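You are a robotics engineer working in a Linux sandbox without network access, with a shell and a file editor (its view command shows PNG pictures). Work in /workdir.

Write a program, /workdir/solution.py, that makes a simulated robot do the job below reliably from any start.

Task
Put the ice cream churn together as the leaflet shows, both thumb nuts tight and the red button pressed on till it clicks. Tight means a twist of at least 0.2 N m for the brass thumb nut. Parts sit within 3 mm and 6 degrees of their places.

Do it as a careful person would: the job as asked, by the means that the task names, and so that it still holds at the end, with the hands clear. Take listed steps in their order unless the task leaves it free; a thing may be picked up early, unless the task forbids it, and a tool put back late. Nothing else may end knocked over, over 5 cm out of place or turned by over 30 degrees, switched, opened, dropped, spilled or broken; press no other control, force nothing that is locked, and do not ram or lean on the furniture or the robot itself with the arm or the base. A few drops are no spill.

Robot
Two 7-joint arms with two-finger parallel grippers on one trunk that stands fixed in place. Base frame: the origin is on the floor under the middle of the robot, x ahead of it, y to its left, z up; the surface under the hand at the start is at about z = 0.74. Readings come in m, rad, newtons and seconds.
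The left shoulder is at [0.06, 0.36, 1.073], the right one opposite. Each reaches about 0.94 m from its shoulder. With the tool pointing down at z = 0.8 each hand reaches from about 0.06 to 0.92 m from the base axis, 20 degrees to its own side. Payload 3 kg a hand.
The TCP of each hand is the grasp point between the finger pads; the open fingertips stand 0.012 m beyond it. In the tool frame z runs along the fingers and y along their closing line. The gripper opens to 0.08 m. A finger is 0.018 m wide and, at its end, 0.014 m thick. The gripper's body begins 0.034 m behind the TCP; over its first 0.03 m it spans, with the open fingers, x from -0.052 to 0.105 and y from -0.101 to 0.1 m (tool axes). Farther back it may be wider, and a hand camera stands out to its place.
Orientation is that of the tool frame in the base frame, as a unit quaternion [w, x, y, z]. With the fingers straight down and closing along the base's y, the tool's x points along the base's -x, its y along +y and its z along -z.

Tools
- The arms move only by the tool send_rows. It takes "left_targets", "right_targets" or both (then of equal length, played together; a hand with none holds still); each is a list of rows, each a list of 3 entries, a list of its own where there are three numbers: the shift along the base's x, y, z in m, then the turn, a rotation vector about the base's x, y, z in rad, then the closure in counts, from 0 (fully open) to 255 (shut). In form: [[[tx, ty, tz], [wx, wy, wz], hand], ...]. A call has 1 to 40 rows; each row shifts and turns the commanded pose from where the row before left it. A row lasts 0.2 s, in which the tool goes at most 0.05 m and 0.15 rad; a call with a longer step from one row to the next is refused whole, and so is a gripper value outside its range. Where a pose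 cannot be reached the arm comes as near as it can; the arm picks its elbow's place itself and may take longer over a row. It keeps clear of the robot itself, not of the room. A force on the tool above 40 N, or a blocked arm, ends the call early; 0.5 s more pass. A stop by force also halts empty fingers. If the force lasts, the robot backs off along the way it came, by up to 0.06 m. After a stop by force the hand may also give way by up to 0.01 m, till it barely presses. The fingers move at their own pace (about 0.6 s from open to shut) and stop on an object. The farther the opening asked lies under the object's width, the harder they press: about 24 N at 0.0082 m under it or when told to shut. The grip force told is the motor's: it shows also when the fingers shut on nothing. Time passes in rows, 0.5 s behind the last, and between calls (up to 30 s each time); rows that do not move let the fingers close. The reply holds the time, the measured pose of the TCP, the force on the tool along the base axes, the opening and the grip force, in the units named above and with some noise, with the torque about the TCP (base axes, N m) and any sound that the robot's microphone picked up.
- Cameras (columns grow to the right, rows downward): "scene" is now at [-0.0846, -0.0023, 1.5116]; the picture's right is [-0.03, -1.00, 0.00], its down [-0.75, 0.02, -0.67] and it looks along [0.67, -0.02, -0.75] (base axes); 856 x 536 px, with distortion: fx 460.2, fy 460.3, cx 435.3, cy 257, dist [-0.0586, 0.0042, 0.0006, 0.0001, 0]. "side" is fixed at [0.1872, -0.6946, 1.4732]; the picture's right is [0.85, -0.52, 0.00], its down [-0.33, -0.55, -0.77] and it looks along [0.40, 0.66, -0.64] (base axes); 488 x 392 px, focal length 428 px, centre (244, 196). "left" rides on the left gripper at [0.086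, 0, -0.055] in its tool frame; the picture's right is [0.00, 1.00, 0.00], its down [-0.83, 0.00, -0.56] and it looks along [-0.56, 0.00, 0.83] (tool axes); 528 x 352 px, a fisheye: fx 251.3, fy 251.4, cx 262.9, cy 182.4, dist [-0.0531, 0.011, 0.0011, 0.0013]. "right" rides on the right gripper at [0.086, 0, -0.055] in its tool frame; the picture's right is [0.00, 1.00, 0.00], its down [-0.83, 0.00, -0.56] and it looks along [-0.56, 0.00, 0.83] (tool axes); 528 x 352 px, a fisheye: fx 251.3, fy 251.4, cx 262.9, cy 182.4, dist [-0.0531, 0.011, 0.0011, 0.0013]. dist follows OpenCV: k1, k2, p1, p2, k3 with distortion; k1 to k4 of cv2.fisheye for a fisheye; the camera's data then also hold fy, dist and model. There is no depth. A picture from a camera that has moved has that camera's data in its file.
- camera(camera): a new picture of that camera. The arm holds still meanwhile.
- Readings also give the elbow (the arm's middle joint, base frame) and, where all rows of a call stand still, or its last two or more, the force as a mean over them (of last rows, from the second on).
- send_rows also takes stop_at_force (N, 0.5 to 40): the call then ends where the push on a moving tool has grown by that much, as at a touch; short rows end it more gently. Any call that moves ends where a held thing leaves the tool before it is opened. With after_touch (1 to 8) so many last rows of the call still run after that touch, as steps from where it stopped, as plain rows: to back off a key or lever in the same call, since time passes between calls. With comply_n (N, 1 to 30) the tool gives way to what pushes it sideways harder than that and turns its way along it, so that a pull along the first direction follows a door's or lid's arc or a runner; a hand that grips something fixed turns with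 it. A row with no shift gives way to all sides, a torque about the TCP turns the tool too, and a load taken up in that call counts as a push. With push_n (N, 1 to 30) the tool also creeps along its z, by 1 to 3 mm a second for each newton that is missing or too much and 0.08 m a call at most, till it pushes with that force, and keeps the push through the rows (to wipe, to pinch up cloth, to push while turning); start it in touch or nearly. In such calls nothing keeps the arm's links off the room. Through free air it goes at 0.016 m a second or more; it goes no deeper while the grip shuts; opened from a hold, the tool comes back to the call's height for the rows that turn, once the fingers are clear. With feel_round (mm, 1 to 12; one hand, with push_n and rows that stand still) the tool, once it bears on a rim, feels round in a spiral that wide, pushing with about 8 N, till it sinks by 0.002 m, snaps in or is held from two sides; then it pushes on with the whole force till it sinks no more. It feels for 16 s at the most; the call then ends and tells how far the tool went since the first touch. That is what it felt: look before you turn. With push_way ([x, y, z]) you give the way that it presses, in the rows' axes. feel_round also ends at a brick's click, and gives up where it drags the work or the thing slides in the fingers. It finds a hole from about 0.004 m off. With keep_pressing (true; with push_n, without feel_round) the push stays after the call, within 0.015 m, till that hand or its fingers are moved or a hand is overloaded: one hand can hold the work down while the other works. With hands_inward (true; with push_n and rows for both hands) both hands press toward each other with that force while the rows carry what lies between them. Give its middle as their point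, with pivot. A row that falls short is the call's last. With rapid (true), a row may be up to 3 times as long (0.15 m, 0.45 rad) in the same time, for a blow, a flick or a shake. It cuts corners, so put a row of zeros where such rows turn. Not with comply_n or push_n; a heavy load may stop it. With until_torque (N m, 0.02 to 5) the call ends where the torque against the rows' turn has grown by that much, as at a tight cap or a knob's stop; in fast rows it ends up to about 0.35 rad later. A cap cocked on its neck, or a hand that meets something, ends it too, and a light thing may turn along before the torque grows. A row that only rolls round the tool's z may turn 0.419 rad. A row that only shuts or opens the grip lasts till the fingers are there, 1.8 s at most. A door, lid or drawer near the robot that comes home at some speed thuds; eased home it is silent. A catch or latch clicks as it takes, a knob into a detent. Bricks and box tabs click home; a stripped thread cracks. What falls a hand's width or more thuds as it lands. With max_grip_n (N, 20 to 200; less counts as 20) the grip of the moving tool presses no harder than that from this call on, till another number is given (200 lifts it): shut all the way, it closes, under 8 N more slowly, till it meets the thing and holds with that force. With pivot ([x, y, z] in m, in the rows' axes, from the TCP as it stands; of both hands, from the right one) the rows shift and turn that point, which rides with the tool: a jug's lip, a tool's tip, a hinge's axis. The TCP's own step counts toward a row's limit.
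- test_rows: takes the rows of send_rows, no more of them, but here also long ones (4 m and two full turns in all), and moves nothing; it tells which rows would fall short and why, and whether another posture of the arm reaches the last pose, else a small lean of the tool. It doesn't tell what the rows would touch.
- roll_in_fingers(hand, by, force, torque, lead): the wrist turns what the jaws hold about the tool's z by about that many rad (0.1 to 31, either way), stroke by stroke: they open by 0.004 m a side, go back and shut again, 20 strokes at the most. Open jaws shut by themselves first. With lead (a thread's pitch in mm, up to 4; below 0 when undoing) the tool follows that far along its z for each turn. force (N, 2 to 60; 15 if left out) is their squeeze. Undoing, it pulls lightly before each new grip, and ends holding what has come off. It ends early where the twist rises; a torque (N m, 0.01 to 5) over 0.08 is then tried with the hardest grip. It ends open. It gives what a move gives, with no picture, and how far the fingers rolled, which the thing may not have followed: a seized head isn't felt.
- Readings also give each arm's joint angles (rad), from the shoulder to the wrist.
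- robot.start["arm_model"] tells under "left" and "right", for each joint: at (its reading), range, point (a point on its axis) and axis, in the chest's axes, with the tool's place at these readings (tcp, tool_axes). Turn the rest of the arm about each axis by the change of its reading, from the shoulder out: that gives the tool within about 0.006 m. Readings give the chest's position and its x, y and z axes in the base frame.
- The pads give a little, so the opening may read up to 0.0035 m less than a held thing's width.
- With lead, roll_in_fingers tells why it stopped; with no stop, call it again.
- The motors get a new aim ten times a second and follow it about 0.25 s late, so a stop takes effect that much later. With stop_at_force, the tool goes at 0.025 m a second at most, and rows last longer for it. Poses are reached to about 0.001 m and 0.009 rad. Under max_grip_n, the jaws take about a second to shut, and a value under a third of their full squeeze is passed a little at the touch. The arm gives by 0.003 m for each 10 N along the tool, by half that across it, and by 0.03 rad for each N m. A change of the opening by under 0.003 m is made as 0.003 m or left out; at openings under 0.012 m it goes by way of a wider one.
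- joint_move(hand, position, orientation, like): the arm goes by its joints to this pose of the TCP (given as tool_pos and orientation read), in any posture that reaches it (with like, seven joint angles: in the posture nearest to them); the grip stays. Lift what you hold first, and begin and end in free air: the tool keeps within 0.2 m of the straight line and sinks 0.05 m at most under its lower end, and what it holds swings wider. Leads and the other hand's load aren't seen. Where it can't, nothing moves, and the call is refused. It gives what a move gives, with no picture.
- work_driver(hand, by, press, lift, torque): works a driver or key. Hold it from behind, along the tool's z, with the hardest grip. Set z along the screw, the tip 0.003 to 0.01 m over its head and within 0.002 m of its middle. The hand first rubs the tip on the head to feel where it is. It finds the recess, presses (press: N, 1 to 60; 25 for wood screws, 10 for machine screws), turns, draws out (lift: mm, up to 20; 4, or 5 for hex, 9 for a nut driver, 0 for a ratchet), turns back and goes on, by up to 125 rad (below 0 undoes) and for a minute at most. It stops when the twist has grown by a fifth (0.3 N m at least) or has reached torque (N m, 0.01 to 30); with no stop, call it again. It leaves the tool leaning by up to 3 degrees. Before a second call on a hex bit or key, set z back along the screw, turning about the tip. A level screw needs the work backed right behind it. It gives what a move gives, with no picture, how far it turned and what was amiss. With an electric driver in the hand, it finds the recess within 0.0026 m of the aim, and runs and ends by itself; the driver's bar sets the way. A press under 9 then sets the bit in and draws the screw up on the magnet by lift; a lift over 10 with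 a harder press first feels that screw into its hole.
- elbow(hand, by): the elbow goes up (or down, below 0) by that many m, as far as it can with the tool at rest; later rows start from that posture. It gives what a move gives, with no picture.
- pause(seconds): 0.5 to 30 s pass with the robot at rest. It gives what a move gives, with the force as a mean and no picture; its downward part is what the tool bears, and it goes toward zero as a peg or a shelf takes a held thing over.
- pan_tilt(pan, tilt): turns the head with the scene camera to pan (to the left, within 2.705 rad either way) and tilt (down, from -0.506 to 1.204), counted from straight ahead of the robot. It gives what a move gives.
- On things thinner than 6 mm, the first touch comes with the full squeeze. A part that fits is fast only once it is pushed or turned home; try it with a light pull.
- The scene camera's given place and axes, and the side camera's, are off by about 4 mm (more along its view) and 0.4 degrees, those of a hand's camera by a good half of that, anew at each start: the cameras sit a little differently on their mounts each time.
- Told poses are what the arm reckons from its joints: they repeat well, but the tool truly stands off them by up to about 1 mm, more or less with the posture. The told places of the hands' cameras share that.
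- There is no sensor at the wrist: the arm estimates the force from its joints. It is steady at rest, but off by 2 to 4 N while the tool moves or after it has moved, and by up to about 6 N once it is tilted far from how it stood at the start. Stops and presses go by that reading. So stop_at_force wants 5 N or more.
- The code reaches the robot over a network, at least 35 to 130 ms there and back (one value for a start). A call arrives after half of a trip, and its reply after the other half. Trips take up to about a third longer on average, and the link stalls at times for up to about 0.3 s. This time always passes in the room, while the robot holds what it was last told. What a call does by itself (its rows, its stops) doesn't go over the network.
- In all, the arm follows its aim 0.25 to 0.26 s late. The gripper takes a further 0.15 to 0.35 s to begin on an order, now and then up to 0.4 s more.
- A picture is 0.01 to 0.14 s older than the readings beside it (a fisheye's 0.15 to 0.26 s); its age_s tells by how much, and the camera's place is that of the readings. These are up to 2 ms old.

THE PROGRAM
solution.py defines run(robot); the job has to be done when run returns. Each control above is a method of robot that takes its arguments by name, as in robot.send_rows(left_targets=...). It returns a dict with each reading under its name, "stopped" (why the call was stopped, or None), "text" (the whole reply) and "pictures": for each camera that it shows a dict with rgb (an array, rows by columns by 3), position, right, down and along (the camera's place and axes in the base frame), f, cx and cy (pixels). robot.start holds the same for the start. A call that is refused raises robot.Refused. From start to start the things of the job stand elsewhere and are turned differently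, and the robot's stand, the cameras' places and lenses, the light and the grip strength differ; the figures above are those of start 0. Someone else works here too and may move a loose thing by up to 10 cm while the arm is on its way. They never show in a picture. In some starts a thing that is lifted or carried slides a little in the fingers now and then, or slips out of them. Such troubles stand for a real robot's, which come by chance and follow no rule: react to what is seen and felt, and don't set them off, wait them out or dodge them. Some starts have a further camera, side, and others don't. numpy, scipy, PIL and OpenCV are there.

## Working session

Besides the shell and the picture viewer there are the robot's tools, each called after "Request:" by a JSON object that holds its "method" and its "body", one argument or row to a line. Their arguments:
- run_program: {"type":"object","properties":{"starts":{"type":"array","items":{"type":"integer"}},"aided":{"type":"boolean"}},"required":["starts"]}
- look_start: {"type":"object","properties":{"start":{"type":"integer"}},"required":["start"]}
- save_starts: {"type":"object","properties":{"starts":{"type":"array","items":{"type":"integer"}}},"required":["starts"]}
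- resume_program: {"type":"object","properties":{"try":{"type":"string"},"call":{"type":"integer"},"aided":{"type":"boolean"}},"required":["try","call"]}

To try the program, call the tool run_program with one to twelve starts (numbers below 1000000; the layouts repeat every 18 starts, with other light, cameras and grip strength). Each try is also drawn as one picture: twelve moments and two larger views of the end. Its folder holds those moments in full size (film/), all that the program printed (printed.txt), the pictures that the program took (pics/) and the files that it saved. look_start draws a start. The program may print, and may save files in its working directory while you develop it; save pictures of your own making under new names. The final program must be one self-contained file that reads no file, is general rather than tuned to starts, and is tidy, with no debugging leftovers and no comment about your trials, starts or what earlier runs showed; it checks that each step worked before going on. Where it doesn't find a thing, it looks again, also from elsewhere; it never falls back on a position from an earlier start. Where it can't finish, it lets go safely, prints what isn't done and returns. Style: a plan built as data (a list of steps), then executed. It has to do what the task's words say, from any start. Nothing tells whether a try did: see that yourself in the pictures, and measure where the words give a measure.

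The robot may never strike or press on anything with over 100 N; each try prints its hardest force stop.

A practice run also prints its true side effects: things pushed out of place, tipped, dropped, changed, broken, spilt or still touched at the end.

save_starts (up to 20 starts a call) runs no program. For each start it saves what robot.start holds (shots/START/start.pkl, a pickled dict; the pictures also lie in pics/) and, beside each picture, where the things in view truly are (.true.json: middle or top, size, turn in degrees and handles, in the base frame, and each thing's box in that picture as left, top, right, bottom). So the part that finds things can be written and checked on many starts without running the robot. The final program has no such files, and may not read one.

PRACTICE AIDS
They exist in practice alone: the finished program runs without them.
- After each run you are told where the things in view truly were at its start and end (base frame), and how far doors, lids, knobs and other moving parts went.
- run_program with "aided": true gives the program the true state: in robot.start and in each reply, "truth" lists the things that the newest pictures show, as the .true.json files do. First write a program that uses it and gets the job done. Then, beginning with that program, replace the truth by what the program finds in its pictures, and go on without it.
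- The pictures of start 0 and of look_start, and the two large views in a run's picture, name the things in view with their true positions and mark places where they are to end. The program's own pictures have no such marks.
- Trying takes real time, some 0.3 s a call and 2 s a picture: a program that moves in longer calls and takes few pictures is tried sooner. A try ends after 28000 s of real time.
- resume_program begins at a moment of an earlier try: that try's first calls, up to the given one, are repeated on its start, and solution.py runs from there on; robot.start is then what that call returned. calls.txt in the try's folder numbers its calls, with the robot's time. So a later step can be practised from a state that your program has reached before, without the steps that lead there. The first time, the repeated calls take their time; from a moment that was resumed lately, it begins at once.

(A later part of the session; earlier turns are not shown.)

Request:
{"method": "run_program", "body": {
  "starts": [3,5,6,10,11,25,24,26,27,29,33,43],
  "aided": true
}}

```text
start 3: the program ran to its end; ended at 578 s after 288 calls; force stops 0; side effects: none; picture: runs/027_start3/film.png
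truly, at the start (base frame, m): wooden churn pail middle [0.69, 0.1, 0.815], turned -90.0 degrees; churn can middle [0.546, 0.522, 0.784], turned -152.0 degrees; churn paddle middle [0.692, 0.455, 0.821], turned 54.0 degrees; blue can lid middle [0.52, 0.175, 0.754], turned 105.0 degrees; red churn bridge middle [0.735, -0.109, 0.753], turned 23.0 degrees; churn crank middle [0.612, 0.302, 0.762], turned 86.0 degrees; brass thumb nut middle [0.817, 0.124, 0.748], turned 9.0 degrees; brass thumb nut middle [0.497, -0.217, 0.748], turned 109.0 degrees; red crank button middle [0.535, -0.123, 0.748], turned 52.0 degrees
truly, at the end (base frame, m): wooden churn pail middle [0.65, 0.059, 0.815], turned -90.0 degrees; churn can middle [0.546, 0.522, 0.784], turned -152.0 degrees; churn paddle middle [0.692, 0.455, 0.821], turned 54.0 degrees; blue can lid middle [0.52, 0.175, 0.754], turned 105.0 degrees; red churn bridge middle [0.735, -0.109, 0.753], turned 23.0 degrees; churn crank middle [0.552, 0.3, 0.762], turned -35.0 degrees; brass thumb nut middle [0.817, 0.124, 0.748], turned 9.0 degrees; brass thumb nut middle [0.5, -0.2, 0.748], turned 74.0 degrees; red crank button middle [0.524, -0.125, 0.748], turned 37.0 degrees

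start 5: the program ran to its end; ended at 477 s after 244 calls; force stops 0; side effects: none; picture: runs/027_start5/film.png
truly, at the start (base frame, m): wooden churn pail middle [0.73, -0.133, 0.815], turned 166.0 degrees; churn can middle [0.75, 0.32, 0.784], turned 53.0 degrees; churn paddle middle [0.712, 0.13, 0.821], turned 65.0 degrees; blue can lid middle [0.539, 0.245, 0.754], turned 172.0 degrees; red churn bridge middle [0.742, -0.4, 0.753], turned -115.0 degrees; churn crank middle [0.549, -0.127, 0.762], turned -103.0 degrees; brass thumb nut middle [0.57, 0.117, 0.748], turned -98.0 degrees; brass thumb nut middle [0.523, -0.255, 0.748], turned 45.0 degrees; red crank button middle [0.565, -0.003, 0.748], turned -84.0 degrees
truly, at the end (base frame, m): wooden churn pail middle [0.711, -0.134, 0.815], turned 166.0 degrees; churn can middle [0.75, 0.32, 0.784], turned 53.0 degrees; churn paddle middle [0.712, 0.13, 0.821], turned 65.0 degrees; blue can lid middle [0.539, 0.245, 0.754], turned 172.0 degrees; red churn bridge middle [0.742, -0.4, 0.753], turned -115.0 degrees; churn crank middle [0.528, -0.176, 0.762], turned -36.0 degrees; brass thumb nut middle [0.57, 0.117, 0.748], turned -98.0 degrees; brass thumb nut middle [0.624, -0.326, 0.748], turned 131.0 degrees; red crank button middle [0.554, 0.026, 0.748], turned -166.0 degrees

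start 6: the program ran to its end; ended at 442 s after 238 calls; force stops 0; side effects: none; picture: runs/027_start6/film.png
truly, at the start (base frame, m): wooden churn pail middle [0.665, 0.132, 0.815], turned 90.0 degrees; churn can middle [0.673, 0.334, 0.784], turned -14.0 degrees; churn paddle middle [0.82, 0.281, 0.821], turned -1.0 degrees; blue can lid middle [0.687, 0.537, 0.754], turned -128.0 degrees; red churn bridge middle [0.77, -0.06, 0.753], turned -1.0 degrees; churn crank middle [0.564, -0.172, 0.762], turned -86.0 degrees; brass thumb nut middle [0.76, -0.144, 0.748], turned -108.0 degrees; brass thumb nut middle [0.53, 0.032, 0.748], turned -137.0 degrees; red crank button middle [0.589, -0.281, 0.748], turned 169.0 degrees
truly, at the end (base frame, m): wooden churn pail middle [0.665, 0.132, 0.815], turned 90.0 degrees; churn can middle [0.673, 0.334, 0.784], turned -14.0 degrees; churn paddle middle [0.82, 0.281, 0.821], turned -1.0 degrees; blue can lid middle [0.687, 0.537, 0.754], turned -128.0 degrees; red churn bridge middle [0.77, -0.06, 0.753], turned -1.0 degrees; churn crank middle [0.575, -0.174, 0.762], turned -55.0 degrees; brass thumb nut middle [0.76, -0.144, 0.748], turned -108.0 degrees; brass thumb nut middle [0.552, -0.049, 0.748], turned -92.0 degrees; red crank button middle [0.676, -0.2, 0.748], turned -166.0 degrees

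start 10: the program ran to its end; ended at 602 s after 267 calls; force stops 0; side effects: none; picture: runs/027_start10/film.png
truly, at the start (base frame, m): wooden churn pail middle [0.661, 0.165, 0.815], turned -101.0 degrees; churn can middle [0.48, 0.099, 0.784], turned -117.0 degrees; churn paddle middle [0.739, 0.405, 0.821], turned 134.0 degrees; blue can lid middle [0.562, 0.446, 0.754], turned 78.0 degrees; red churn bridge middle [0.713, -0.129, 0.753], turned -83.0 degrees; churn crank middle [0.542, 0.334, 0.762], turned -172.0 degrees; brass thumb nut middle [0.792, -0.11, 0.748], turned -159.0 degrees; brass thumb nut middle [0.588, -0.026, 0.748], turned 131.0 degrees; red crank button middle [0.564, -0.151, 0.748], turned 49.0 degrees
truly, at the end (base frame, m): wooden churn pail middle [0.661, 0.165, 0.815], turned -101.0 degrees; churn can middle [0.48, 0.099, 0.784], turned -117.0 degrees; churn paddle middle [0.739, 0.405, 0.821], turned 134.0 degrees; blue can lid middle [0.562, 0.446, 0.754], turned 78.0 degrees; red churn bridge middle [0.713, -0.129, 0.753], turned -83.0 degrees; churn crank middle [0.551, -0.101, 0.762], turned -7.0 degrees; brass thumb nut middle [0.792, -0.11, 0.748], turned -159.0 degrees; brass thumb nut middle [0.573, -0.003, 0.748], turned 164.0 degrees; red crank button middle [0.577, -0.149, 0.748], turned -99.0 degrees

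start 11: the program ran to its end; ended at 449 s after 240 calls; force stops 0; side effects: none; picture: runs/027_start11/film.png
truly, at the start (base frame, m): wooden churn pail middle [0.526, 0.059, 0.815], turned -88.0 degrees; churn can middle [0.425, 0.28, 0.784], turned -164.0 degrees; churn paddle middle [0.622, 0.305, 0.821], turned 8.0 degrees; blue can lid middle [0.536, 0.5, 0.754], turned -121.0 degrees; red churn bridge middle [0.632, -0.253, 0.753], turned 14.0 degrees; churn crank middle [0.408, -0.151, 0.762], turned -8.0 degrees; brass thumb nut middle [0.652, 0.005, 0.748], turned -57.0 degrees; brass thumb nut middle [0.56, -0.117, 0.748], turned -178.0 degrees; red crank button middle [0.353, -0.05, 0.748], turned -39.0 degrees
truly, at the end (base frame, m): wooden churn pail middle [0.526, 0.059, 0.815], turned -88.0 degrees; churn can middle [0.425, 0.28, 0.784], turned -164.0 degrees; churn paddle middle [0.622, 0.305, 0.821], turned 8.0 degrees; blue can lid middle [0.536, 0.5, 0.754], turned -121.0 degrees; red churn bridge middle [0.632, -0.253, 0.753], turned 14.0 degrees; churn crank middle [0.374, -0.126, 0.762], turned -65.0 degrees; brass thumb nut middle [0.652, 0.005, 0.748], turned -57.0 degrees; brass thumb nut middle [0.525, -0.201, 0.748], turned -31.0 degrees; red crank button middle [0.601, -0.175, 0.748], turned 88.0 degrees

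start 25: the program ran to its end; ended at 826 s after 491 calls; force stops 0; side effects: none; picture: runs/027_start25/film.png
truly, at the start (base frame, m): wooden churn pail middle [0.589, 0.035, 0.815], turned -173.0 degrees; churn can middle [0.751, 0.419, 0.784], turned -54.0 degrees; churn paddle middle [0.791, 0.184, 0.821], turned -69.0 degrees; blue can lid middle [0.503, 0.416, 0.754], turned -26.0 degrees; red churn bridge middle [0.84, -0.191, 0.753], turned -5.0 degrees; churn crank middle [0.745, -0.009, 0.762], turned 89.0 degrees; brass thumb nut middle [0.575, 0.219, 0.748], turned -133.0 degrees; brass thumb nut middle [0.736, 0.099, 0.748], turned 174.0 degrees; red crank button middle [0.558, -0.186, 0.748], turned 46.0 degrees
truly, at the end (base frame, m): wooden churn pail middle [0.55, 0.011, 0.815], turned 171.0 degrees; churn can middle [0.55, 0.011, 0.796], turned -64.0 degrees; churn paddle middle [0.55, 0.011, 0.837], turned -99.0 degrees; blue can lid middle [0.55, 0.011, 0.847], turned -46.0 degrees; red churn bridge middle [0.55, 0.011, 0.879], turned -9.0 degrees; churn crank middle [0.556, 0.04, 0.913], turned 81.0 degrees; brass thumb nut middle [0.457, 0.026, 0.882], turned -164.0 degrees; brass thumb nut middle [0.642, -0.003, 0.882], turned 132.0 degrees; red crank button middle [0.55, 0.011, 0.919], turned 54.0 degrees

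start 24: the program ran to its end; ended at 815 s after 459 calls; force stops 0; side effects: none; picture: runs/027_start24/film.png
truly, at the start (base frame, m): wooden churn pail middle [0.665, 0.133, 0.815], turned 90.0 degrees; churn can middle [0.673, 0.334, 0.784], turned -14.0 degrees; churn paddle middle [0.82, 0.281, 0.821], turned -1.0 degrees; blue can lid middle [0.687, 0.537, 0.754], turned -128.0 degrees; red churn bridge middle [0.77, -0.059, 0.753], turned -1.0 degrees; churn crank middle [0.564, -0.172, 0.762], turned -86.0 degrees; brass thumb nut middle [0.76, -0.144, 0.748], turned -108.0 degrees; brass thumb nut middle [0.53, 0.032, 0.748], turned -137.0 degrees; red crank button middle [0.589, -0.281, 0.748], turned 169.0 degrees
truly, at the end (base frame, m): wooden churn pail middle [0.66, 0.133, 0.815], turned 83.0 degrees; churn can middle [0.66, 0.133, 0.796], turned 43.0 degrees; churn paddle middle [0.659, 0.134, 0.837], turned -7.0 degrees; blue can lid middle [0.659, 0.133, 0.847], turned -126.0 degrees; red churn bridge middle [0.659, 0.133, 0.879], turned -97.0 degrees; churn crank middle [0.688, 0.129, 0.913], turned -7.0 degrees; brass thumb nut middle [0.648, 0.04, 0.882], turned -137.0 degrees; brass thumb nut middle [0.671, 0.226, 0.882], turned -179.0 degrees; red crank button middle [0.659, 0.133, 0.919], turned 156.0 degrees

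start 26: the program ran to its end; ended at 754 s after 443 calls; force stops 0; side effects: none; picture: runs/027_start26/film.png
truly, at the start (base frame, m): wooden churn pail middle [0.71, 0.098, 0.815], turned 88.0 degrees; churn can middle [0.489, 0.428, 0.784], turned 107.0 degrees; churn paddle middle [0.737, 0.272, 0.821], turned 98.0 degrees; blue can lid middle [0.731, 0.469, 0.754], turned -39.0 degrees; red churn bridge middle [0.715, -0.213, 0.753], turned 50.0 degrees; churn crank middle [0.573, -0.165, 0.762], turned 105.0 degrees; brass thumb nut middle [0.507, -0.312, 0.748], turned -74.0 degrees; brass thumb nut middle [0.454, 0.083, 0.748], turned -140.0 degrees; red crank button middle [0.541, -0.016, 0.748], turned 131.0 degrees
truly, at the end (base frame, m): wooden churn pail middle [0.696, 0.098, 0.815], turned 75.0 degrees; churn can middle [0.695, 0.097, 0.796], turned 94.0 degrees; churn paddle middle [0.696, 0.096, 0.837], turned 73.0 degrees; blue can lid middle [0.695, 0.096, 0.847], turned -56.0 degrees; red churn bridge middle [0.695, 0.097, 0.879], turned 74.0 degrees; churn crank middle [0.667, 0.105, 0.913], turned 163.0 degrees; brass thumb nut middle [0.671, 0.007, 0.882], turned -101.0 degrees; brass thumb nut middle [0.72, 0.188, 0.882], turned 171.0 degrees; red crank button middle [0.696, 0.096, 0.919], turned 130.0 degrees

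start 27: the program ran to its end; ended at 711 s after 428 calls; force stops 0; side effects: none; picture: runs/027_start27/film.png
truly, at the start (base frame, m): wooden churn pail middle [0.617, 0.068, 0.815], turned -63.0 degrees; churn can middle [0.524, 0.287, 0.784], turned 84.0 degrees; churn paddle middle [0.429, 0.155, 0.821], turned -95.0 degrees; blue can lid middle [0.686, 0.479, 0.754], turned 4.0 degrees; red churn bridge middle [0.662, -0.289, 0.753], turned -4.0 degrees; churn crank middle [0.614, -0.142, 0.762], turned -31.0 degrees; brass thumb nut middle [0.513, -0.117, 0.748], turned 87.0 degrees; brass thumb nut middle [0.461, -0.327, 0.748], turned 89.0 degrees; red crank button middle [0.503, -0.173, 0.748], turned 56.0 degrees; churn leaflet middle [0.884, 0.15, 0.873], turned -81.0 degrees
truly, at the end (base frame, m): wooden churn pail middle [0.619, 0.068, 0.815], turned -69.0 degrees; churn can middle [0.619, 0.068, 0.796], turned 82.0 degrees; churn paddle middle [0.619, 0.068, 0.837], turned -69.0 degrees; blue can lid middle [0.619, 0.068, 0.847], turned -5.0 degrees; red churn bridge middle [0.619, 0.068, 0.879], turned -69.0 degrees; churn crank middle [0.647, 0.079, 0.913], turned 21.0 degrees; brass thumb nut middle [0.586, 0.156, 0.882], turned 85.0 degrees; brass thumb nut middle [0.652, -0.02, 0.882], turned 52.0 degrees; red crank button middle [0.619, 0.068, 0.919], turned 63.0 degrees

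start 29: the program ran to its end; ended at 755 s after 449 calls; force stops 0; side effects: none; picture: runs/027_start29/film.png
truly, at the start (base frame, m): wooden churn pail middle [0.526, 0.06, 0.815], turned -88.0 degrees; churn can middle [0.425, 0.28, 0.784], turned -164.0 degrees; churn paddle middle [0.622, 0.306, 0.821], turned 8.0 degrees; blue can lid middle [0.536, 0.5, 0.754], turned -121.0 degrees; red churn bridge middle [0.632, -0.252, 0.753], turned 14.0 degrees; churn crank middle [0.408, -0.151, 0.762], turned -8.0 degrees; brass thumb nut middle [0.652, 0.006, 0.748], turned -57.0 degrees; brass thumb nut middle [0.56, -0.117, 0.748], turned -178.0 degrees; red crank button middle [0.353, -0.05, 0.748], turned -39.0 degrees; churn leaflet middle [0.852, 0.097, 0.873], turned -85.0 degrees
truly, at the end (base frame, m): wooden churn pail middle [0.515, 0.061, 0.815], turned -109.0 degrees; churn can middle [0.516, 0.061, 0.796], turned 177.0 degrees; churn paddle middle [0.515, 0.061, 0.837], turned -19.0 degrees; blue can lid middle [0.515, 0.06, 0.847], turned -138.0 degrees; red churn bridge middle [0.515, 0.061, 0.879], turned 71.0 degrees; churn crank middle [0.543, 0.05, 0.913], turned -19.0 degrees; brass thumb nut middle [0.545, 0.15, 0.882], turned -58.0 degrees; brass thumb nut middle [0.486, -0.028, 0.882], turned 147.0 degrees; red crank button middle [0.514, 0.061, 0.92], turned -42.0 degrees

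start 33: the program ran to its end; ended at 892 s after 505 calls; force stops 0; side effects: none; picture: runs/027_start33/film.png
truly, at the start (base frame, m): wooden churn pail middle [0.675, 0.08, 0.815], turned -145.0 degrees; churn can middle [0.468, 0.14, 0.784], turned -2.0 degrees; churn paddle middle [0.747, 0.293, 0.821], turned -176.0 degrees; blue can lid middle [0.565, 0.398, 0.754], turned 8.0 degrees; red churn bridge middle [0.714, -0.258, 0.753], turned 79.0 degrees; churn crank middle [0.548, -0.243, 0.762], turned -140.0 degrees; brass thumb nut middle [0.445, -0.022, 0.748], turned -100.0 degrees; brass thumb nut middle [0.57, -0.116, 0.748], turned 157.0 degrees; red crank button middle [0.581, -0.342, 0.748], turned -176.0 degrees; churn leaflet middle [0.944, 0.099, 0.873], turned -85.0 degrees
truly, at the end (base frame, m): wooden churn pail middle [0.673, 0.079, 0.815], turned -146.0 degrees; churn can middle [0.674, 0.079, 0.796], turned 2.0 degrees; churn paddle middle [0.673, 0.079, 0.837], turned -147.0 degrees; blue can lid middle [0.673, 0.079, 0.847], turned 12.0 degrees; red churn bridge middle [0.674, 0.078, 0.879], turned 34.0 degrees; churn crank middle [0.69, 0.054, 0.913], turned -57.0 degrees; brass thumb nut middle [0.595, 0.026, 0.882], turned -140.0 degrees; brass thumb nut middle [0.751, 0.131, 0.882], turned 126.0 degrees; red crank button middle [0.673, 0.079, 0.92], turned -173.0 degrees

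start 43: the program ran to its end; ended at 875 s after 538 calls; force stops 0; side effects: none; picture: runs/027_start43/film.png
truly, at the start (base frame, m): wooden churn pail middle [0.589, 0.035, 0.815], turned -173.0 degrees; churn can middle [0.751, 0.419, 0.784], turned -54.0 degrees; churn paddle middle [0.791, 0.184, 0.821], turned -69.0 degrees; blue can lid middle [0.503, 0.416, 0.754], turned -26.0 degrees; red churn bridge middle [0.84, -0.191, 0.753], turned -5.0 degrees; churn crank middle [0.745, -0.009, 0.762], turned 89.0 degrees; brass thumb nut middle [0.575, 0.219, 0.748], turned -133.0 degrees; brass thumb nut middle [0.736, 0.099, 0.748], turned 174.0 degrees; red crank button middle [0.558, -0.186, 0.748], turned 46.0 degrees
truly, at the end (base frame, m): wooden churn pail middle [0.589, -0.022, 0.815], turned -178.0 degrees; churn can middle [0.589, -0.023, 0.796], turned -64.0 degrees; churn paddle middle [0.589, -0.021, 0.837], turned -89.0 degrees; blue can lid middle [0.589, -0.022, 0.847], turned -31.0 degrees; red churn bridge middle [0.589, -0.022, 0.879], turned -178.0 degrees; churn crank middle [0.59, -0.051, 0.913], turned -88.0 degrees; brass thumb nut middle [0.495, -0.025, 0.882], turned -167.0 degrees; brass thumb nut middle [0.683, -0.019, 0.882], turned 140.0 degrees; red crank button middle [0.59, -0.021, 0.92], turned 47.0 degrees
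```

```bash
cd /workdir && ls src dev && wc -l src/*.py && cat dev/build.sh
```

```text
dev:
P20.pkl
aim.py
base.py
build.sh
crop.py
debug.py
ed.py
fake.py
fl.py
hue.py
jq.py
lg.py
lib.py
m_all.py
m_pail.py
m_par.py
mont.py
ov.py
sl.py
sm.py
st.py
t_det.py
t_hold.py
t_lie.py
t_plan.py
t_scene.py
tile.py
tr.py
tw.py
vis0.py
x_elbow.py
x_fall.py
x_nut.py
x_rep.py
x_views.py
zo.py

src:
a_geometry.py
b_parts.py
b_parts2.py
c_vision.py
d_arm.py
e_bench.py
f_job.py
  198 src/a_geometry.py
   80 src/b_parts.py
   75 src/b_parts2.py
  253 src/c_vision.py
  265 src/d_arm.py
  437 src/e_bench.py
  346 src/f_job.py
 1654 total
#!/bin/bash
# build.sh [debug [extra.py]]
cd /workdir; cat src/*.py > solution.py
[ -n "$1" ] && cat $2 dev/debug.py >> solution.py
python3 -c "import ast;ast.parse(open('/workdir/solution.py').read())"; wc -l solution.py
```

```bash
cd /workdir && python3 dev/sm.py 027 2>&1 | tail -80
```

```text
3: SLIDE@20; relay; !48 prelude button does not lie as it did; !48 prelude no way; !52 FOUND button (523.8,-113.7,9.8) yaw 61.2 tilt 89.9; relay; !85 OK button; relay; elb; relay; !115 FOUND crank (529.3,347.8,12.9) yaw -85.2 tilt 86.4; relay; relay; !169 OK crank; relay; relay; elb; relay; !223 FOUND nut (505.4,-199.4,15.5) yaw 13.3 tilt 178.5; relay; elb; relay; !281 OK nut; relay; cpu130
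5: SLIDE@17; relay; !41 prelude no way; !45 FOUND button (555.7,29.2,10.6) yaw -44.1 tilt 93.8; relay; relay; elb; elb; !104 OK button; elb; relay; relay; !136 FOUND crank (551.8,-176.5,12.9) yaw 143.8 tilt 87.5; relay; elb; !172 OK crank; relay; relay; !200 prelude no way; !204 FOUND nut (598.0,-297.5,13.2) yaw 32.5 tilt 90.1; relay; !237 OK nut; relay; cpu120
6: relay; relay; !47 FOUND button (675.9,-203.3,15.7) yaw -5.1 tilt 177.6; !52 button does not lie as it did; relay; relay; !104 OK button; relay; relay; !133 FOUND crank (556.0,-200.4,14.0) yaw 81.3 tilt 87.6; relay; elb; !168 OK crank; relay; relay; !195 prelude no way; !199 FOUND nut (553.4,-21.7,13.3) yaw -52.1 tilt 90.2; relay; !231 OK nut; relay; cpu118
10: relay; !27 prelude no way; !31 FOUND button (589.7,-164.2,15.6) yaw 5.3 tilt 178.9; relay; relay; !75 button does not lie as it did; !80 button does not lie as it did; !85 button does not lie as it did; !90 button does not lie as it did; !95 button does not lie as it did; !100 button does not lie as it did; !105 button does not lie as it did; relay; !130 FOUND crank (573.4,299.1,12.9) yaw 179.4 tilt 87.3; relay; relay; elb; !188 OK crank; relay; relay; !214 prelude no way; !218 FOUND nut (599.6,11.2,13.3) yaw -165.0 tilt 90.8; elb; !226 nut does not lie as it did; relay; !260 OK nut; relay; cpu183
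11: elb; relay; !28 prelude no way; !32 FOUND button (370.5,-52.9,10.9) yaw 103.6 tilt 95.2; relay; relay; relay; !104 OK button; relay; relay; !133 FOUND crank (393.8,-114.3,12.9) yaw -110.6 tilt 87.2; relay; !167 OK crank; relay; elb; relay; !196 prelude no way; !200 FOUND nut (520.1,-175.2,13.0) yaw 61.4 tilt 87.9; relay; !233 OK nut; relay; cpu110
24: !18 can: can is not in fingers; can; pad; !87 lid: lid is not in fingers; lid; bri; elb; nut; nut T@-0.5:-.09,.18,-.09,-.08,.14,-.1,.15,-.17,-.09; !270 nut: nut is not in fingers; nut p1; nut T@-0.7:-.1,.17,.11,-.08,.46,.1,.12,-.11; cra p1; but; snap; but; elb; !459 The churn is put together.; cpu59
25: SLIDE@20; can; pad; lid; elb; relay; bri; relay; nut p1; nut T@-0.6:-.17,.11,.18,-.16,-.19,-.16,-.14,-.16; nut; nut T@-1.5:.09,.19,.24,-.12,.2,.19,.24,.14,.23; relay; cra; but; snap; but; !491 The churn is put together.; cpu38
26: can; pad; lid; relay; !105 bridge: bridge does not lie as it did; bri; nut; nut T@-0.7:-.12,-.11,-.08,.08,.26,-.09,-.25,.27; nut p1; nut T@-0.9:.2,-.12,-.09,.09,.31,-.12,.18,.08,.2,-.15,-.19,-.16; cra p2; but; snap; but; !443 The churn is put together.; cpu38
27: can; pad; lid; bri; !114 nut: nut is not in fingers; nut; nut T@-0.8:-.09,-.11,.1,-.15,.24,.21,-.11; nut; nut T@-1.5:-.09,-.08,.09,.09,-.1,.29,.19,.17,.12; relay; cra; but; snap; but; elb; !428 The churn is put together.; cpu47
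29: !11 can: can does not lie as it did; can; pad; lid p1; elb; bri; relay; nut p1; nut T@-0.8:-.08,-.15,-.12,-.19,-.13,.14,.22,-.12,-.1,-.16,.24; nut; nut T@-1.0:-.2,.1,.16,.29,-.14,-.19; elb; cra p1; but; snap; but; !449 The churn is put together.; cpu36
33: can; pad; lid; bri; relay; elb; nut; nut T@-2.2:-.08,.12,.16,.1,.21,.14,-.08,.2,-.1; elb; nut; nut T@-1.9:-.11,.11,.14,.1,-.1,.22,.18,-.12,.15,.13,-.08,.11; cra p1; snap; but p6; but; !505 The churn is put together.; cpu51
43: SLIDE@21; can; pad; !81 lid: lid has moved; lid; elb; !110 bridge: bridge does not lie as it did; relay; bri p2; !173 nut: nut does not lie as it did; nut p1; nut T@-1.4:-.09,-.09,-.11,-.09,.13,.11,-.11,.24,.17,-.2,-.15; nut p1; nut T@-0.9:.09,.12,.2,.11,-.11,-.13,-.12,-.15; relay; cra p1; snap; but p6; but; !538 The churn is put together.; cpu56
```

```bash
cd /workdir && dev/build.sh && cat src/a_geometry.py src/b_parts.py src/b_parts2.py
```

```text
1654 solution.py
"""Assembles the hand-crank ice cream churn in the order that its leaflet shows."""
import itertools
from dataclasses import dataclass, field

import cv2
import numpy as np
from scipy.spatial import Delaunay, cKDTree
from scipy.spatial.transform import Rotation

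MM = 0.001
TABLE_Z = 0.74
UP = np.array([0.0, 0.0, 1.0])
DOWN = np.diag([-1.0, 1.0, -1.0])  # the tool with its fingers straight down


# ---------------------------------------------------------------- poses

def pose(position=(0, 0, 0), rotation=np.eye(3)):
    frame = np.eye(4)
    frame[:3, :3], frame[:3, 3] = rotation, position
    return frame


def rot(x=0.0, y=0.0, z=0.0):
    return cv2.Rodrigues(np.array([x, y, z], float))[0]


def rotvec(rotation):
    return Rotation.from_matrix(rotation[:3, :3]).as_rotvec()


def inv(frame):
    return pose(-frame[:3, :3].T @ frame[:3, 3], frame[:3, :3].T)


def apply(frame, points):
    return np.asarray(points) @ frame[:3, :3].T + frame[:3, 3]


def shifted(frame, shift):
    return pose(frame[:3, 3] + shift, frame[:3, :3])


def at_height(frame, height):
    return shifted(frame, (height - frame[2, 3]) * UP)


def apart(a, b):
    """The level distance between two points or poses."""
    return np.linalg.norm(np.subtract(*(p[:2, 3] if np.ndim(p) == 2 else p[:2] for p in (a, b))))


def unit(vectors):
    return vectors / (np.linalg.norm(vectors, axis=-1, keepdims=True) + 1e-12)


def wrap(angle, period=2 * np.pi):
    return (angle + period / 2) % period - period / 2


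def yaw_of(frame):
    return np.arctan2(frame[1, 0], frame[0, 0])


def tilt_of(frame):
    return np.arccos(np.clip(frame[2, 2], -1, 1))


def upright(frame):
    return pose(frame[:3, 3], rot(z=yaw_of(frame)))


def untwisted(frame, like, period):
    """The frame turned about its own z, as far as a thing's symmetry allows, to lie most like another."""
    relative = frame[:3, :3].T @ like[:3, :3]
    twist = np.arctan2(relative[1, 0] - relative[0, 1], relative[0, 0] + relative[1, 1])
    return frame @ pose(rotation=rot(z=twist - wrap(twist, period) if period else twist))


# ---------------------------------------------------------------- solid models

NOTHING, RED, BLUE, BRASS, WOOD, LINING, BLACK, WHITE, PALE, STEEL, SHINY, HOLE, UNKNOWN = range(13)


def ring(radius, x=0.0, sides=24):
    """A polygon that follows a circle as closely as it can."""
    angles = (np.arange(sides) + 0.5) * 2 * np.pi / sides
    radius = radius * (1 + (np.pi / sides) ** 2 / 3)
    return np.column_stack([x + radius * np.cos(angles), radius * np.sin(angles)])


def rect(x0, x1, y0, y1):
    return np.array([[x1, y0], [x1, y1], [x0, y1], [x0, y0]], float)


def oblong(x0, radius0, x1, radius1):
    near, far = ring(radius0, x0, 16), ring(radius1, x1, 16)
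    return np.vstack([far[:4], near[4:12], far[12:]])


class Loft:
    """A convex block between two level outlines, given in mm. Its weight says how much its edges count."""

    def __init__(self, colour, z0, z1, low, high=None, top=None, weight=1.0):
        n = len(low)
        self.weights = np.full(3 * n, weight)
        high = low if high is None else high
        low, high = (np.column_stack([p, np.full(n, z)]) * MM for p, z in ((low, z0), (high, z1)))
        normals = np.vstack([unit(np.cross(np.roll(low, -1, 0) - low, high - low)), -UP, UP])
        self.planes = np.column_stack([normals, -np.sum(normals * np.vstack([low, low[0], high[0]]), 1)])
        self.colours = np.array([colour] * (n + 1) + [top or colour])
        self.corners = np.vstack([low, high])
        self.starts = np.vstack([low, high, low])
        self.ends = np.vstack([np.roll(low, -1, 0), np.roll(high, -1, 0), high])
        side = np.arange(n)
        self.faces = np.column_stack([np.tile(side, 3), np.r_[[n] * n, [n + 1] * n, np.roll(side, 1)]])

    def wall(self, spacing):
        """Points spread over the sides."""
        def spread(a, b):
            return np.linspace(a, b, 2 + int(np.linalg.norm(b - a, axis=-1).max() / spacing))

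        n = len(self.corners) // 2
        columns = np.vstack([spread(self.starts[[k, n + k]], self.ends[[k, n + k]])[:-1] for k in range(n)])
        return spread(columns[:, 0], columns[:, 1]).reshape(-1, 3)

    def span(self, origin, rays):
        """Where rays enter and leave the block, and the colour at each end."""
        slope = rays @ self.planes[:, :3].T.astype(np.float32) + np.float32(1e-12)
        reach = -(self.planes @ np.append(origin, 1)).astype(np.float32) / slope
        entries, exits = np.where(slope < 0, reach, -np.inf), np.where(slope < 0, np.inf, reach)
        first, last, each = entries.argmax(1), exits.argmin(1), np.arange(len(rays))
        return entries[each, first], exits[each, last], self.colours[first], self.colours[last]


class Shape:
    """A rigid thing made of lofts; a pair of lofts is a block and its bore."""

    def __init__(self, *solids, spacing=5 * MM):
        self.solids = [s if isinstance(s, tuple) else (s, None) for s in solids]
        lofts = [(loft, loft is bore) for block, bore in self.solids for loft in (block, bore) if loft]
        self.starts = np.vstack([loft.starts for loft, _ in lofts])
        self.ends = np.vstack([loft.ends for loft, _ in lofts])
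        self.sides = np.vstack([loft.planes[loft.faces] for loft, _ in lofts])
        self.hollow = np.concatenate([[is_bore] * len(loft.starts) for loft, is_bore in lofts])
        self.sharp = np.sum(self.sides[:, 0, :3] * self.sides[:, 1, :3], 1) < 0.6
        self.weights = np.concatenate([loft.weights for loft, _ in lofts])
        self.corners = np.vstack([block.corners for block, _ in self.solids])
        self.cloud = np.vstack([loft.corners if is_bore else loft.wall(spacing) for loft, is_bore in lofts])
        self.centre = (self.corners.min(0) + self.corners.max(0)) / 2
        self.radius = np.linalg.norm(self.corners - self.centre, axis=1).max()

    def cast(self, origin, rays):
        depth, colour = np.full(len(rays), np.inf), np.full(len(rays), NOTHING)
        rays = rays.astype(np.float32)
        for block, bore in self.solids:
            near, far, shade, _ = block.span(origin, rays)
            if bore:
                start, end, _, lining = bore.span(origin, rays)
                inside = (start < near + 1e-5) & (near < end)
                near, shade = np.where(inside, end, near), np.where(inside, lining, shade)
            hit = (near > 0) & (near < far - 1e-5) & (near < depth)
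            depth[hit], colour[hit] = near[hit], shade[hit]
        return depth, colour

    def height_in(self, frame):
        """How far its lowest point is over the table."""
        return apply(frame, self.corners)[:, 2].min() - TABLE_Z

    def grounded(self, frame):
        return shifted(frame, -self.height_in(frame) * UP)

    def edges_from(self, eye, count):
        """Points spread over the outlines and creases as the eye sees them, with their tangents."""
        facing = self.sides @ np.append(eye, 1) > 0
        outer = (facing[:, 0] != facing[:, 1]) | (self.sharp & facing[:, 0])
        shown = np.where(self.hollow, self.sharp, outer)
        starts, spans = self.starts[shown], (self.ends - self.starts)[shown]
        sizes = self.weights[shown] * np.linalg.norm(spans, axis=1) / np.linalg.norm(starts - eye, axis=1)
        along = (np.arange(count) + 0.5) * sizes.sum() / count
        edge = np.searchsorted(np.cumsum(sizes), along)
        share = 1 - (np.cumsum(sizes)[edge] - along) / sizes[edge]
        return starts[edge] + share[:, None] * spans[edge], unit(spans[edge])


def cast(bodies, origin, rays):
    """Depth and colour of the first of the (shape, pose) bodies that each ray meets."""
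    depth, colour = np.full(len(rays), np.inf), np.full(len(rays), NOTHING)
    for shape, frame in bodies:
        towards = apply(frame, shape.centre) - origin
        near = np.flatnonzero(towards @ towards - (rays @ towards) ** 2 < shape.radius ** 2)
        if len(near):
            found, shade = shape.cast(apply(inv(frame), origin), rays[near] @ frame[:3, :3])
            first = found < depth[near]
            depth[near[first]], colour[near[first]] = found[first], shade[first]
    return depth, colour


# ---------------------------------------------------------------- the churn and its surroundings (mm)

STUD_X = 94


def tube(colour, z0, z1, radius, bore, sides=24, top=None):
    return Loft(colour, z0, z1, ring(radius, 0, sides), top=top), Loft(HOLE, z0, z1, ring(bore, 0, sides))


def ear(side):
    stud = ring(2.9, side * STUD_X, 12)
    return [Loft(RED, 115, 125.8, rect(*sorted((side * 79, side * 105.7)), -12.4, 12.4), weight=3),
            Loft(STEEL, 125.8, 148, stud, weight=3),
            Loft(STEEL, 148, 150, stud, ring(2, side * STUD_X, 12), weight=2)]


def pail_shape():
    return Shape((Loft(WOOD, 0, 126, ring(70.3, 0, 40), ring(81.7, 0, 40)),
                  Loft(LINING, 12, 126, ring(62.5, 0, 40), ring(73, 0, 40))),
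                 (Loft(LINING, 12, 24, ring(50.5, 0, 32), top=SHINY), Loft(LINING, 12, 24, ring(45.8, 0, 32))),
                 *ear(1), *ear(-1))


def paddle_shape():
    solids = [Loft(PALE, 0, 133, ring(6.1, 0, 12), weight=2), Loft(PALE, 133, 154, rect(-4, 4, -4, 4), weight=3),
              Loft(PALE, 154, 162.5, ring(3.05, 0, 12), weight=3)]
    for z0, z1, start, end in ((0, 9, -38.5, 38.5), (61.8, 69.6, -38.5, 38.5), (9, 61.8, 31.3, 38.5),
                               (9, 61.8, -38.5, -31.3), (31.5, 38.5, -22, 22)):
        solids += [Loft(PALE, z0, z1, rect(start, end, -1.9, 1.9)), Loft(PALE, z0, z1, rect(-1.9, 1.9, start, end))]
    return Shape(*solids)


def bridge_shape():
    arms = [(Loft(RED, 0, 7.6, oblong(x0, 12.2, x1, 12.2)), Loft(HOLE, 0, 7.6, ring(3.6, hole, 12)))
            for x0, x1, hole in ((20, 94.6, STUD_X), (-94.6, -20, -STUD_X))]
    hub = Loft(RED, 7.6, 25.4, ring(22.5), ring(19.9)), Loft(HOLE, 7.6, 25.4, ring(7))
    return Shape(*arms, tube(RED, 0, 7.6, 28, 7), hub)


def crank_shape():
    square = rect(-4.6, 4.6, -4.6, 4.6)
    return Shape((Loft(BLACK, 0, 15.5, ring(12.9)), Loft(HOLE, 0, 15.5, square, weight=2)),
                 (Loft(BLACK, 0, 6.7, oblong(0, 12.8, 60.2, 8.8)), Loft(HOLE, 0, 6.7, square)),
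                 Loft(WOOD, 6.7, 29.2, ring(6.5, 60.2, 16), ring(10.3, 60.2, 16)),
                 Loft(WOOD, 29.2, 42, ring(10.3, 60.2, 16), ring(9.5, 60.2, 16)))


def nut_shape():
    angles = np.arange(8) * np.pi / 4
    lobes = 13.6 * np.column_stack([np.cos(angles), np.sin(angles)])
    return Shape(tube(BRASS, 0, 5.7, 7, 3.1, 12),
                 (Loft(BRASS, 5.7, 15.2, lobes), Loft(HOLE, 5.7, 15.2, ring(3.1, 0, 12), weight=2)))


def finger_shape(side):
    def section(half_width, inner, outer):
        return rect(-half_width, half_width, *sorted((side * inner, side * outer)))

    plate, root = section(8.75, 9.83, 15.05), section(10.5, 17.4, 27.08)
    return Shape(Loft(BLACK, -5.3, 9.2, section(8.75, 0.45, 9.83)), Loft(WHITE, -4.6, 9.2, plate),
                 Loft(WHITE, -24.8, -4.6, root, plate), Loft(UNKNOWN, -34, -22.8, section(11, 5, 28)))


PAIL = pail_shape()
CAN = Shape((Loft(STEEL, 0, 88.5, ring(42.5, 0, 32), ring(42.8, 0, 32), top=SHINY),
             Loft(STEEL, 2, 88.5, ring(40.7, 0, 32))))
PADDLE = paddle_shape()
LID = Shape(tube(BLUE, 0, 7, 39.5, 6.7, 32), tube(BLUE, 7, 11, 45, 6.7, 32), tube(BLUE, 11, 28.2, 13.8, 6.7))
BRIDGE = bridge_shape()
NUT = nut_shape()
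CRANK = crank_shape()
BUTTON = Shape((Loft(RED, 0, 13, ring(9.8)), Loft(HOLE, 0, 10, ring(3.3, 0, 12), weight=3)),
               Loft(RED, 13, 15.5, ring(9.8), ring(5.5)))
LEAFLET = Shape(Loft(PALE, 0, 265, rect(-96, -92, -210, 210), rect(39, 43, -210, 210)), spacing=16 * MM)
CARTON = Shape(Loft(BLUE, 0, 180, rect(-35, 35, -60, 60)), spacing=12 * MM)
CHURN = np.vstack([PAIL.cloud, PADDLE.corners + 16 * MM * UP, BRIDGE.cloud + 126 * MM * UP])  # the room it will take
FINGERS = {side: finger_shape(side) for side in (1, -1)}
PALM = Shape(Loft(UNKNOWN, -105, -33, rect(-21, 21, -102, 102)), spacing=0.05)



ANY_TURN = tuple(range(0, 360, 15))
GAPE = 24 * MM


@dataclass
class Grip:
    """A place where the fingers can take a thing (mm)."""
    middle: tuple
    width: float
    standoff: float          # of the TCP over the middle
    spins: tuple = ANY_TURN  # turns of the hand about the thing's axis (degrees)
    aside: float = 0         # of the pads from the middle, where they pinch a wall


@dataclass
class Grasp:
    frame: np.ndarray  # the tool in the thing's frame
    width: float

    @property
    def gape(self):
        """The opening with which the fingers come to the thing."""
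        return self.width + GAPE


@dataclass
class Kind:
    shape: Shape
    colour: int
    period: float      # the turn after which it looks the same; 0 where turns are not told apart
    sure: float        # share of its edges that a picture has to show
    grips: tuple = ()  # the first one serves to put it on
    falls: tuple = ()  # the ways it can lie, as turns about z, then y, then x (degrees)

    def rests(self, fallen):
        """Poses in which it rests on the table, each with the turn after which it looks the same."""
        turns = Rotation.from_euler("zyx", [(0, 0, 0), *(self.falls if fallen else ())], degrees=True).as_matrix()
        return [(self.shape.grounded(pose(rotation=turn)), self.period if abs(turn[2, 2]) > 0.999 else 2 * np.pi)
                for turn in turns]

    def grasps(self, pitches=(0,), spins=None, grips=None, rest=pose(TABLE_Z * UP)):
        """Grasps on a thing that rests so. The tool pitches about the fingers' closing line, which is level."""
        up, grasps = rest[2, :3], []
        for pitch, grip in itertools.product(np.radians(pitches), self.grips[:grips]):
            for aside, spin in itertools.product({grip.aside, -grip.aside}, np.radians(spins or grip.spins)):
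                turn, width = rot(z=spin) @ rot(y=pitch) @ DOWN, grip.width * MM
                slope = up @ turn[:, 1]
                turn = rot(*slope * np.cross(up, turn[:, 1])) @ turn
                frame = pose((grip.middle + grip.standoff * up + aside * turn[:, 1]) * MM, turn)
                lift = lift_for(rest @ frame, width)
                frame = shifted(frame, lift * up)
                if abs(slope) < 0.15 and lift < 8 * MM and \
                        all(box_clearance(hand_boxes(width + gap), frame, self.shape.cloud) for gap in (6 * MM, GAPE)):
                    grasps.append(Grasp(frame, width))
        return grasps


KINDS = {
    "leaflet": Kind(LEAFLET, PALE, 0, 0.4),
    "carton": Kind(CARTON, BLUE, 0, 0.35),
    "pail": Kind(PAIL, WOOD, np.pi, 0.5, tuple(Grip((x, 0, 120), 25, 7, (0, 180)) for x in (STUD_X, -STUD_X))),
    "can": Kind(CAN, STEEL, 0, 0.65, (Grip((0, 0, 84), 3.6, 8, aside=41.7),), ((0, 0, 90),)),
    "paddle": Kind(PADDLE, PALE, np.pi / 2, 0.6,
                   (Grip((0, 0, 143.5), 8, 3, (0, 90, 180, 270)), Grip((0, 0, 122), 12, 2, (45, 135, 225, 315))),
                   ((45, 0, 90),)),
    "lid": Kind(LID, BLUE, 0, 0.6, (Grip((0, 0, 19), 27.5, 7.5),), ((0, 0, 180), (0, 0, 151))),
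    "bridge": Kind(BRIDGE, RED, np.pi, 0.6, (Grip((0, 0, 17), 43.5, 6),), ((0, 0, 180), (0, 12, 180), (0, 0, 108))),
    "nut": Kind(NUT, BRASS, np.pi / 4, 0.6, (Grip((0, 0, 10.5), 26, 6.5),),
                ((0, 0, 180), (15, 0, 90), (15, 0, 37))),
    "crank": Kind(CRANK, BLACK, 2 * np.pi, 0.58, (Grip((0, 0, 8), 25, 6.5, (0, 180)), Grip((60, 0, 33), 20, 3)),
                  ((4, 0, 90), (-4, 0, -90), (0, 25, 180))),
    "button": Kind(BUTTON, RED, 0, 0.7, (Grip((0, 0, 8), 19.5, 7),), ((0, 0, 180), (0, 0, 90))),
}
```

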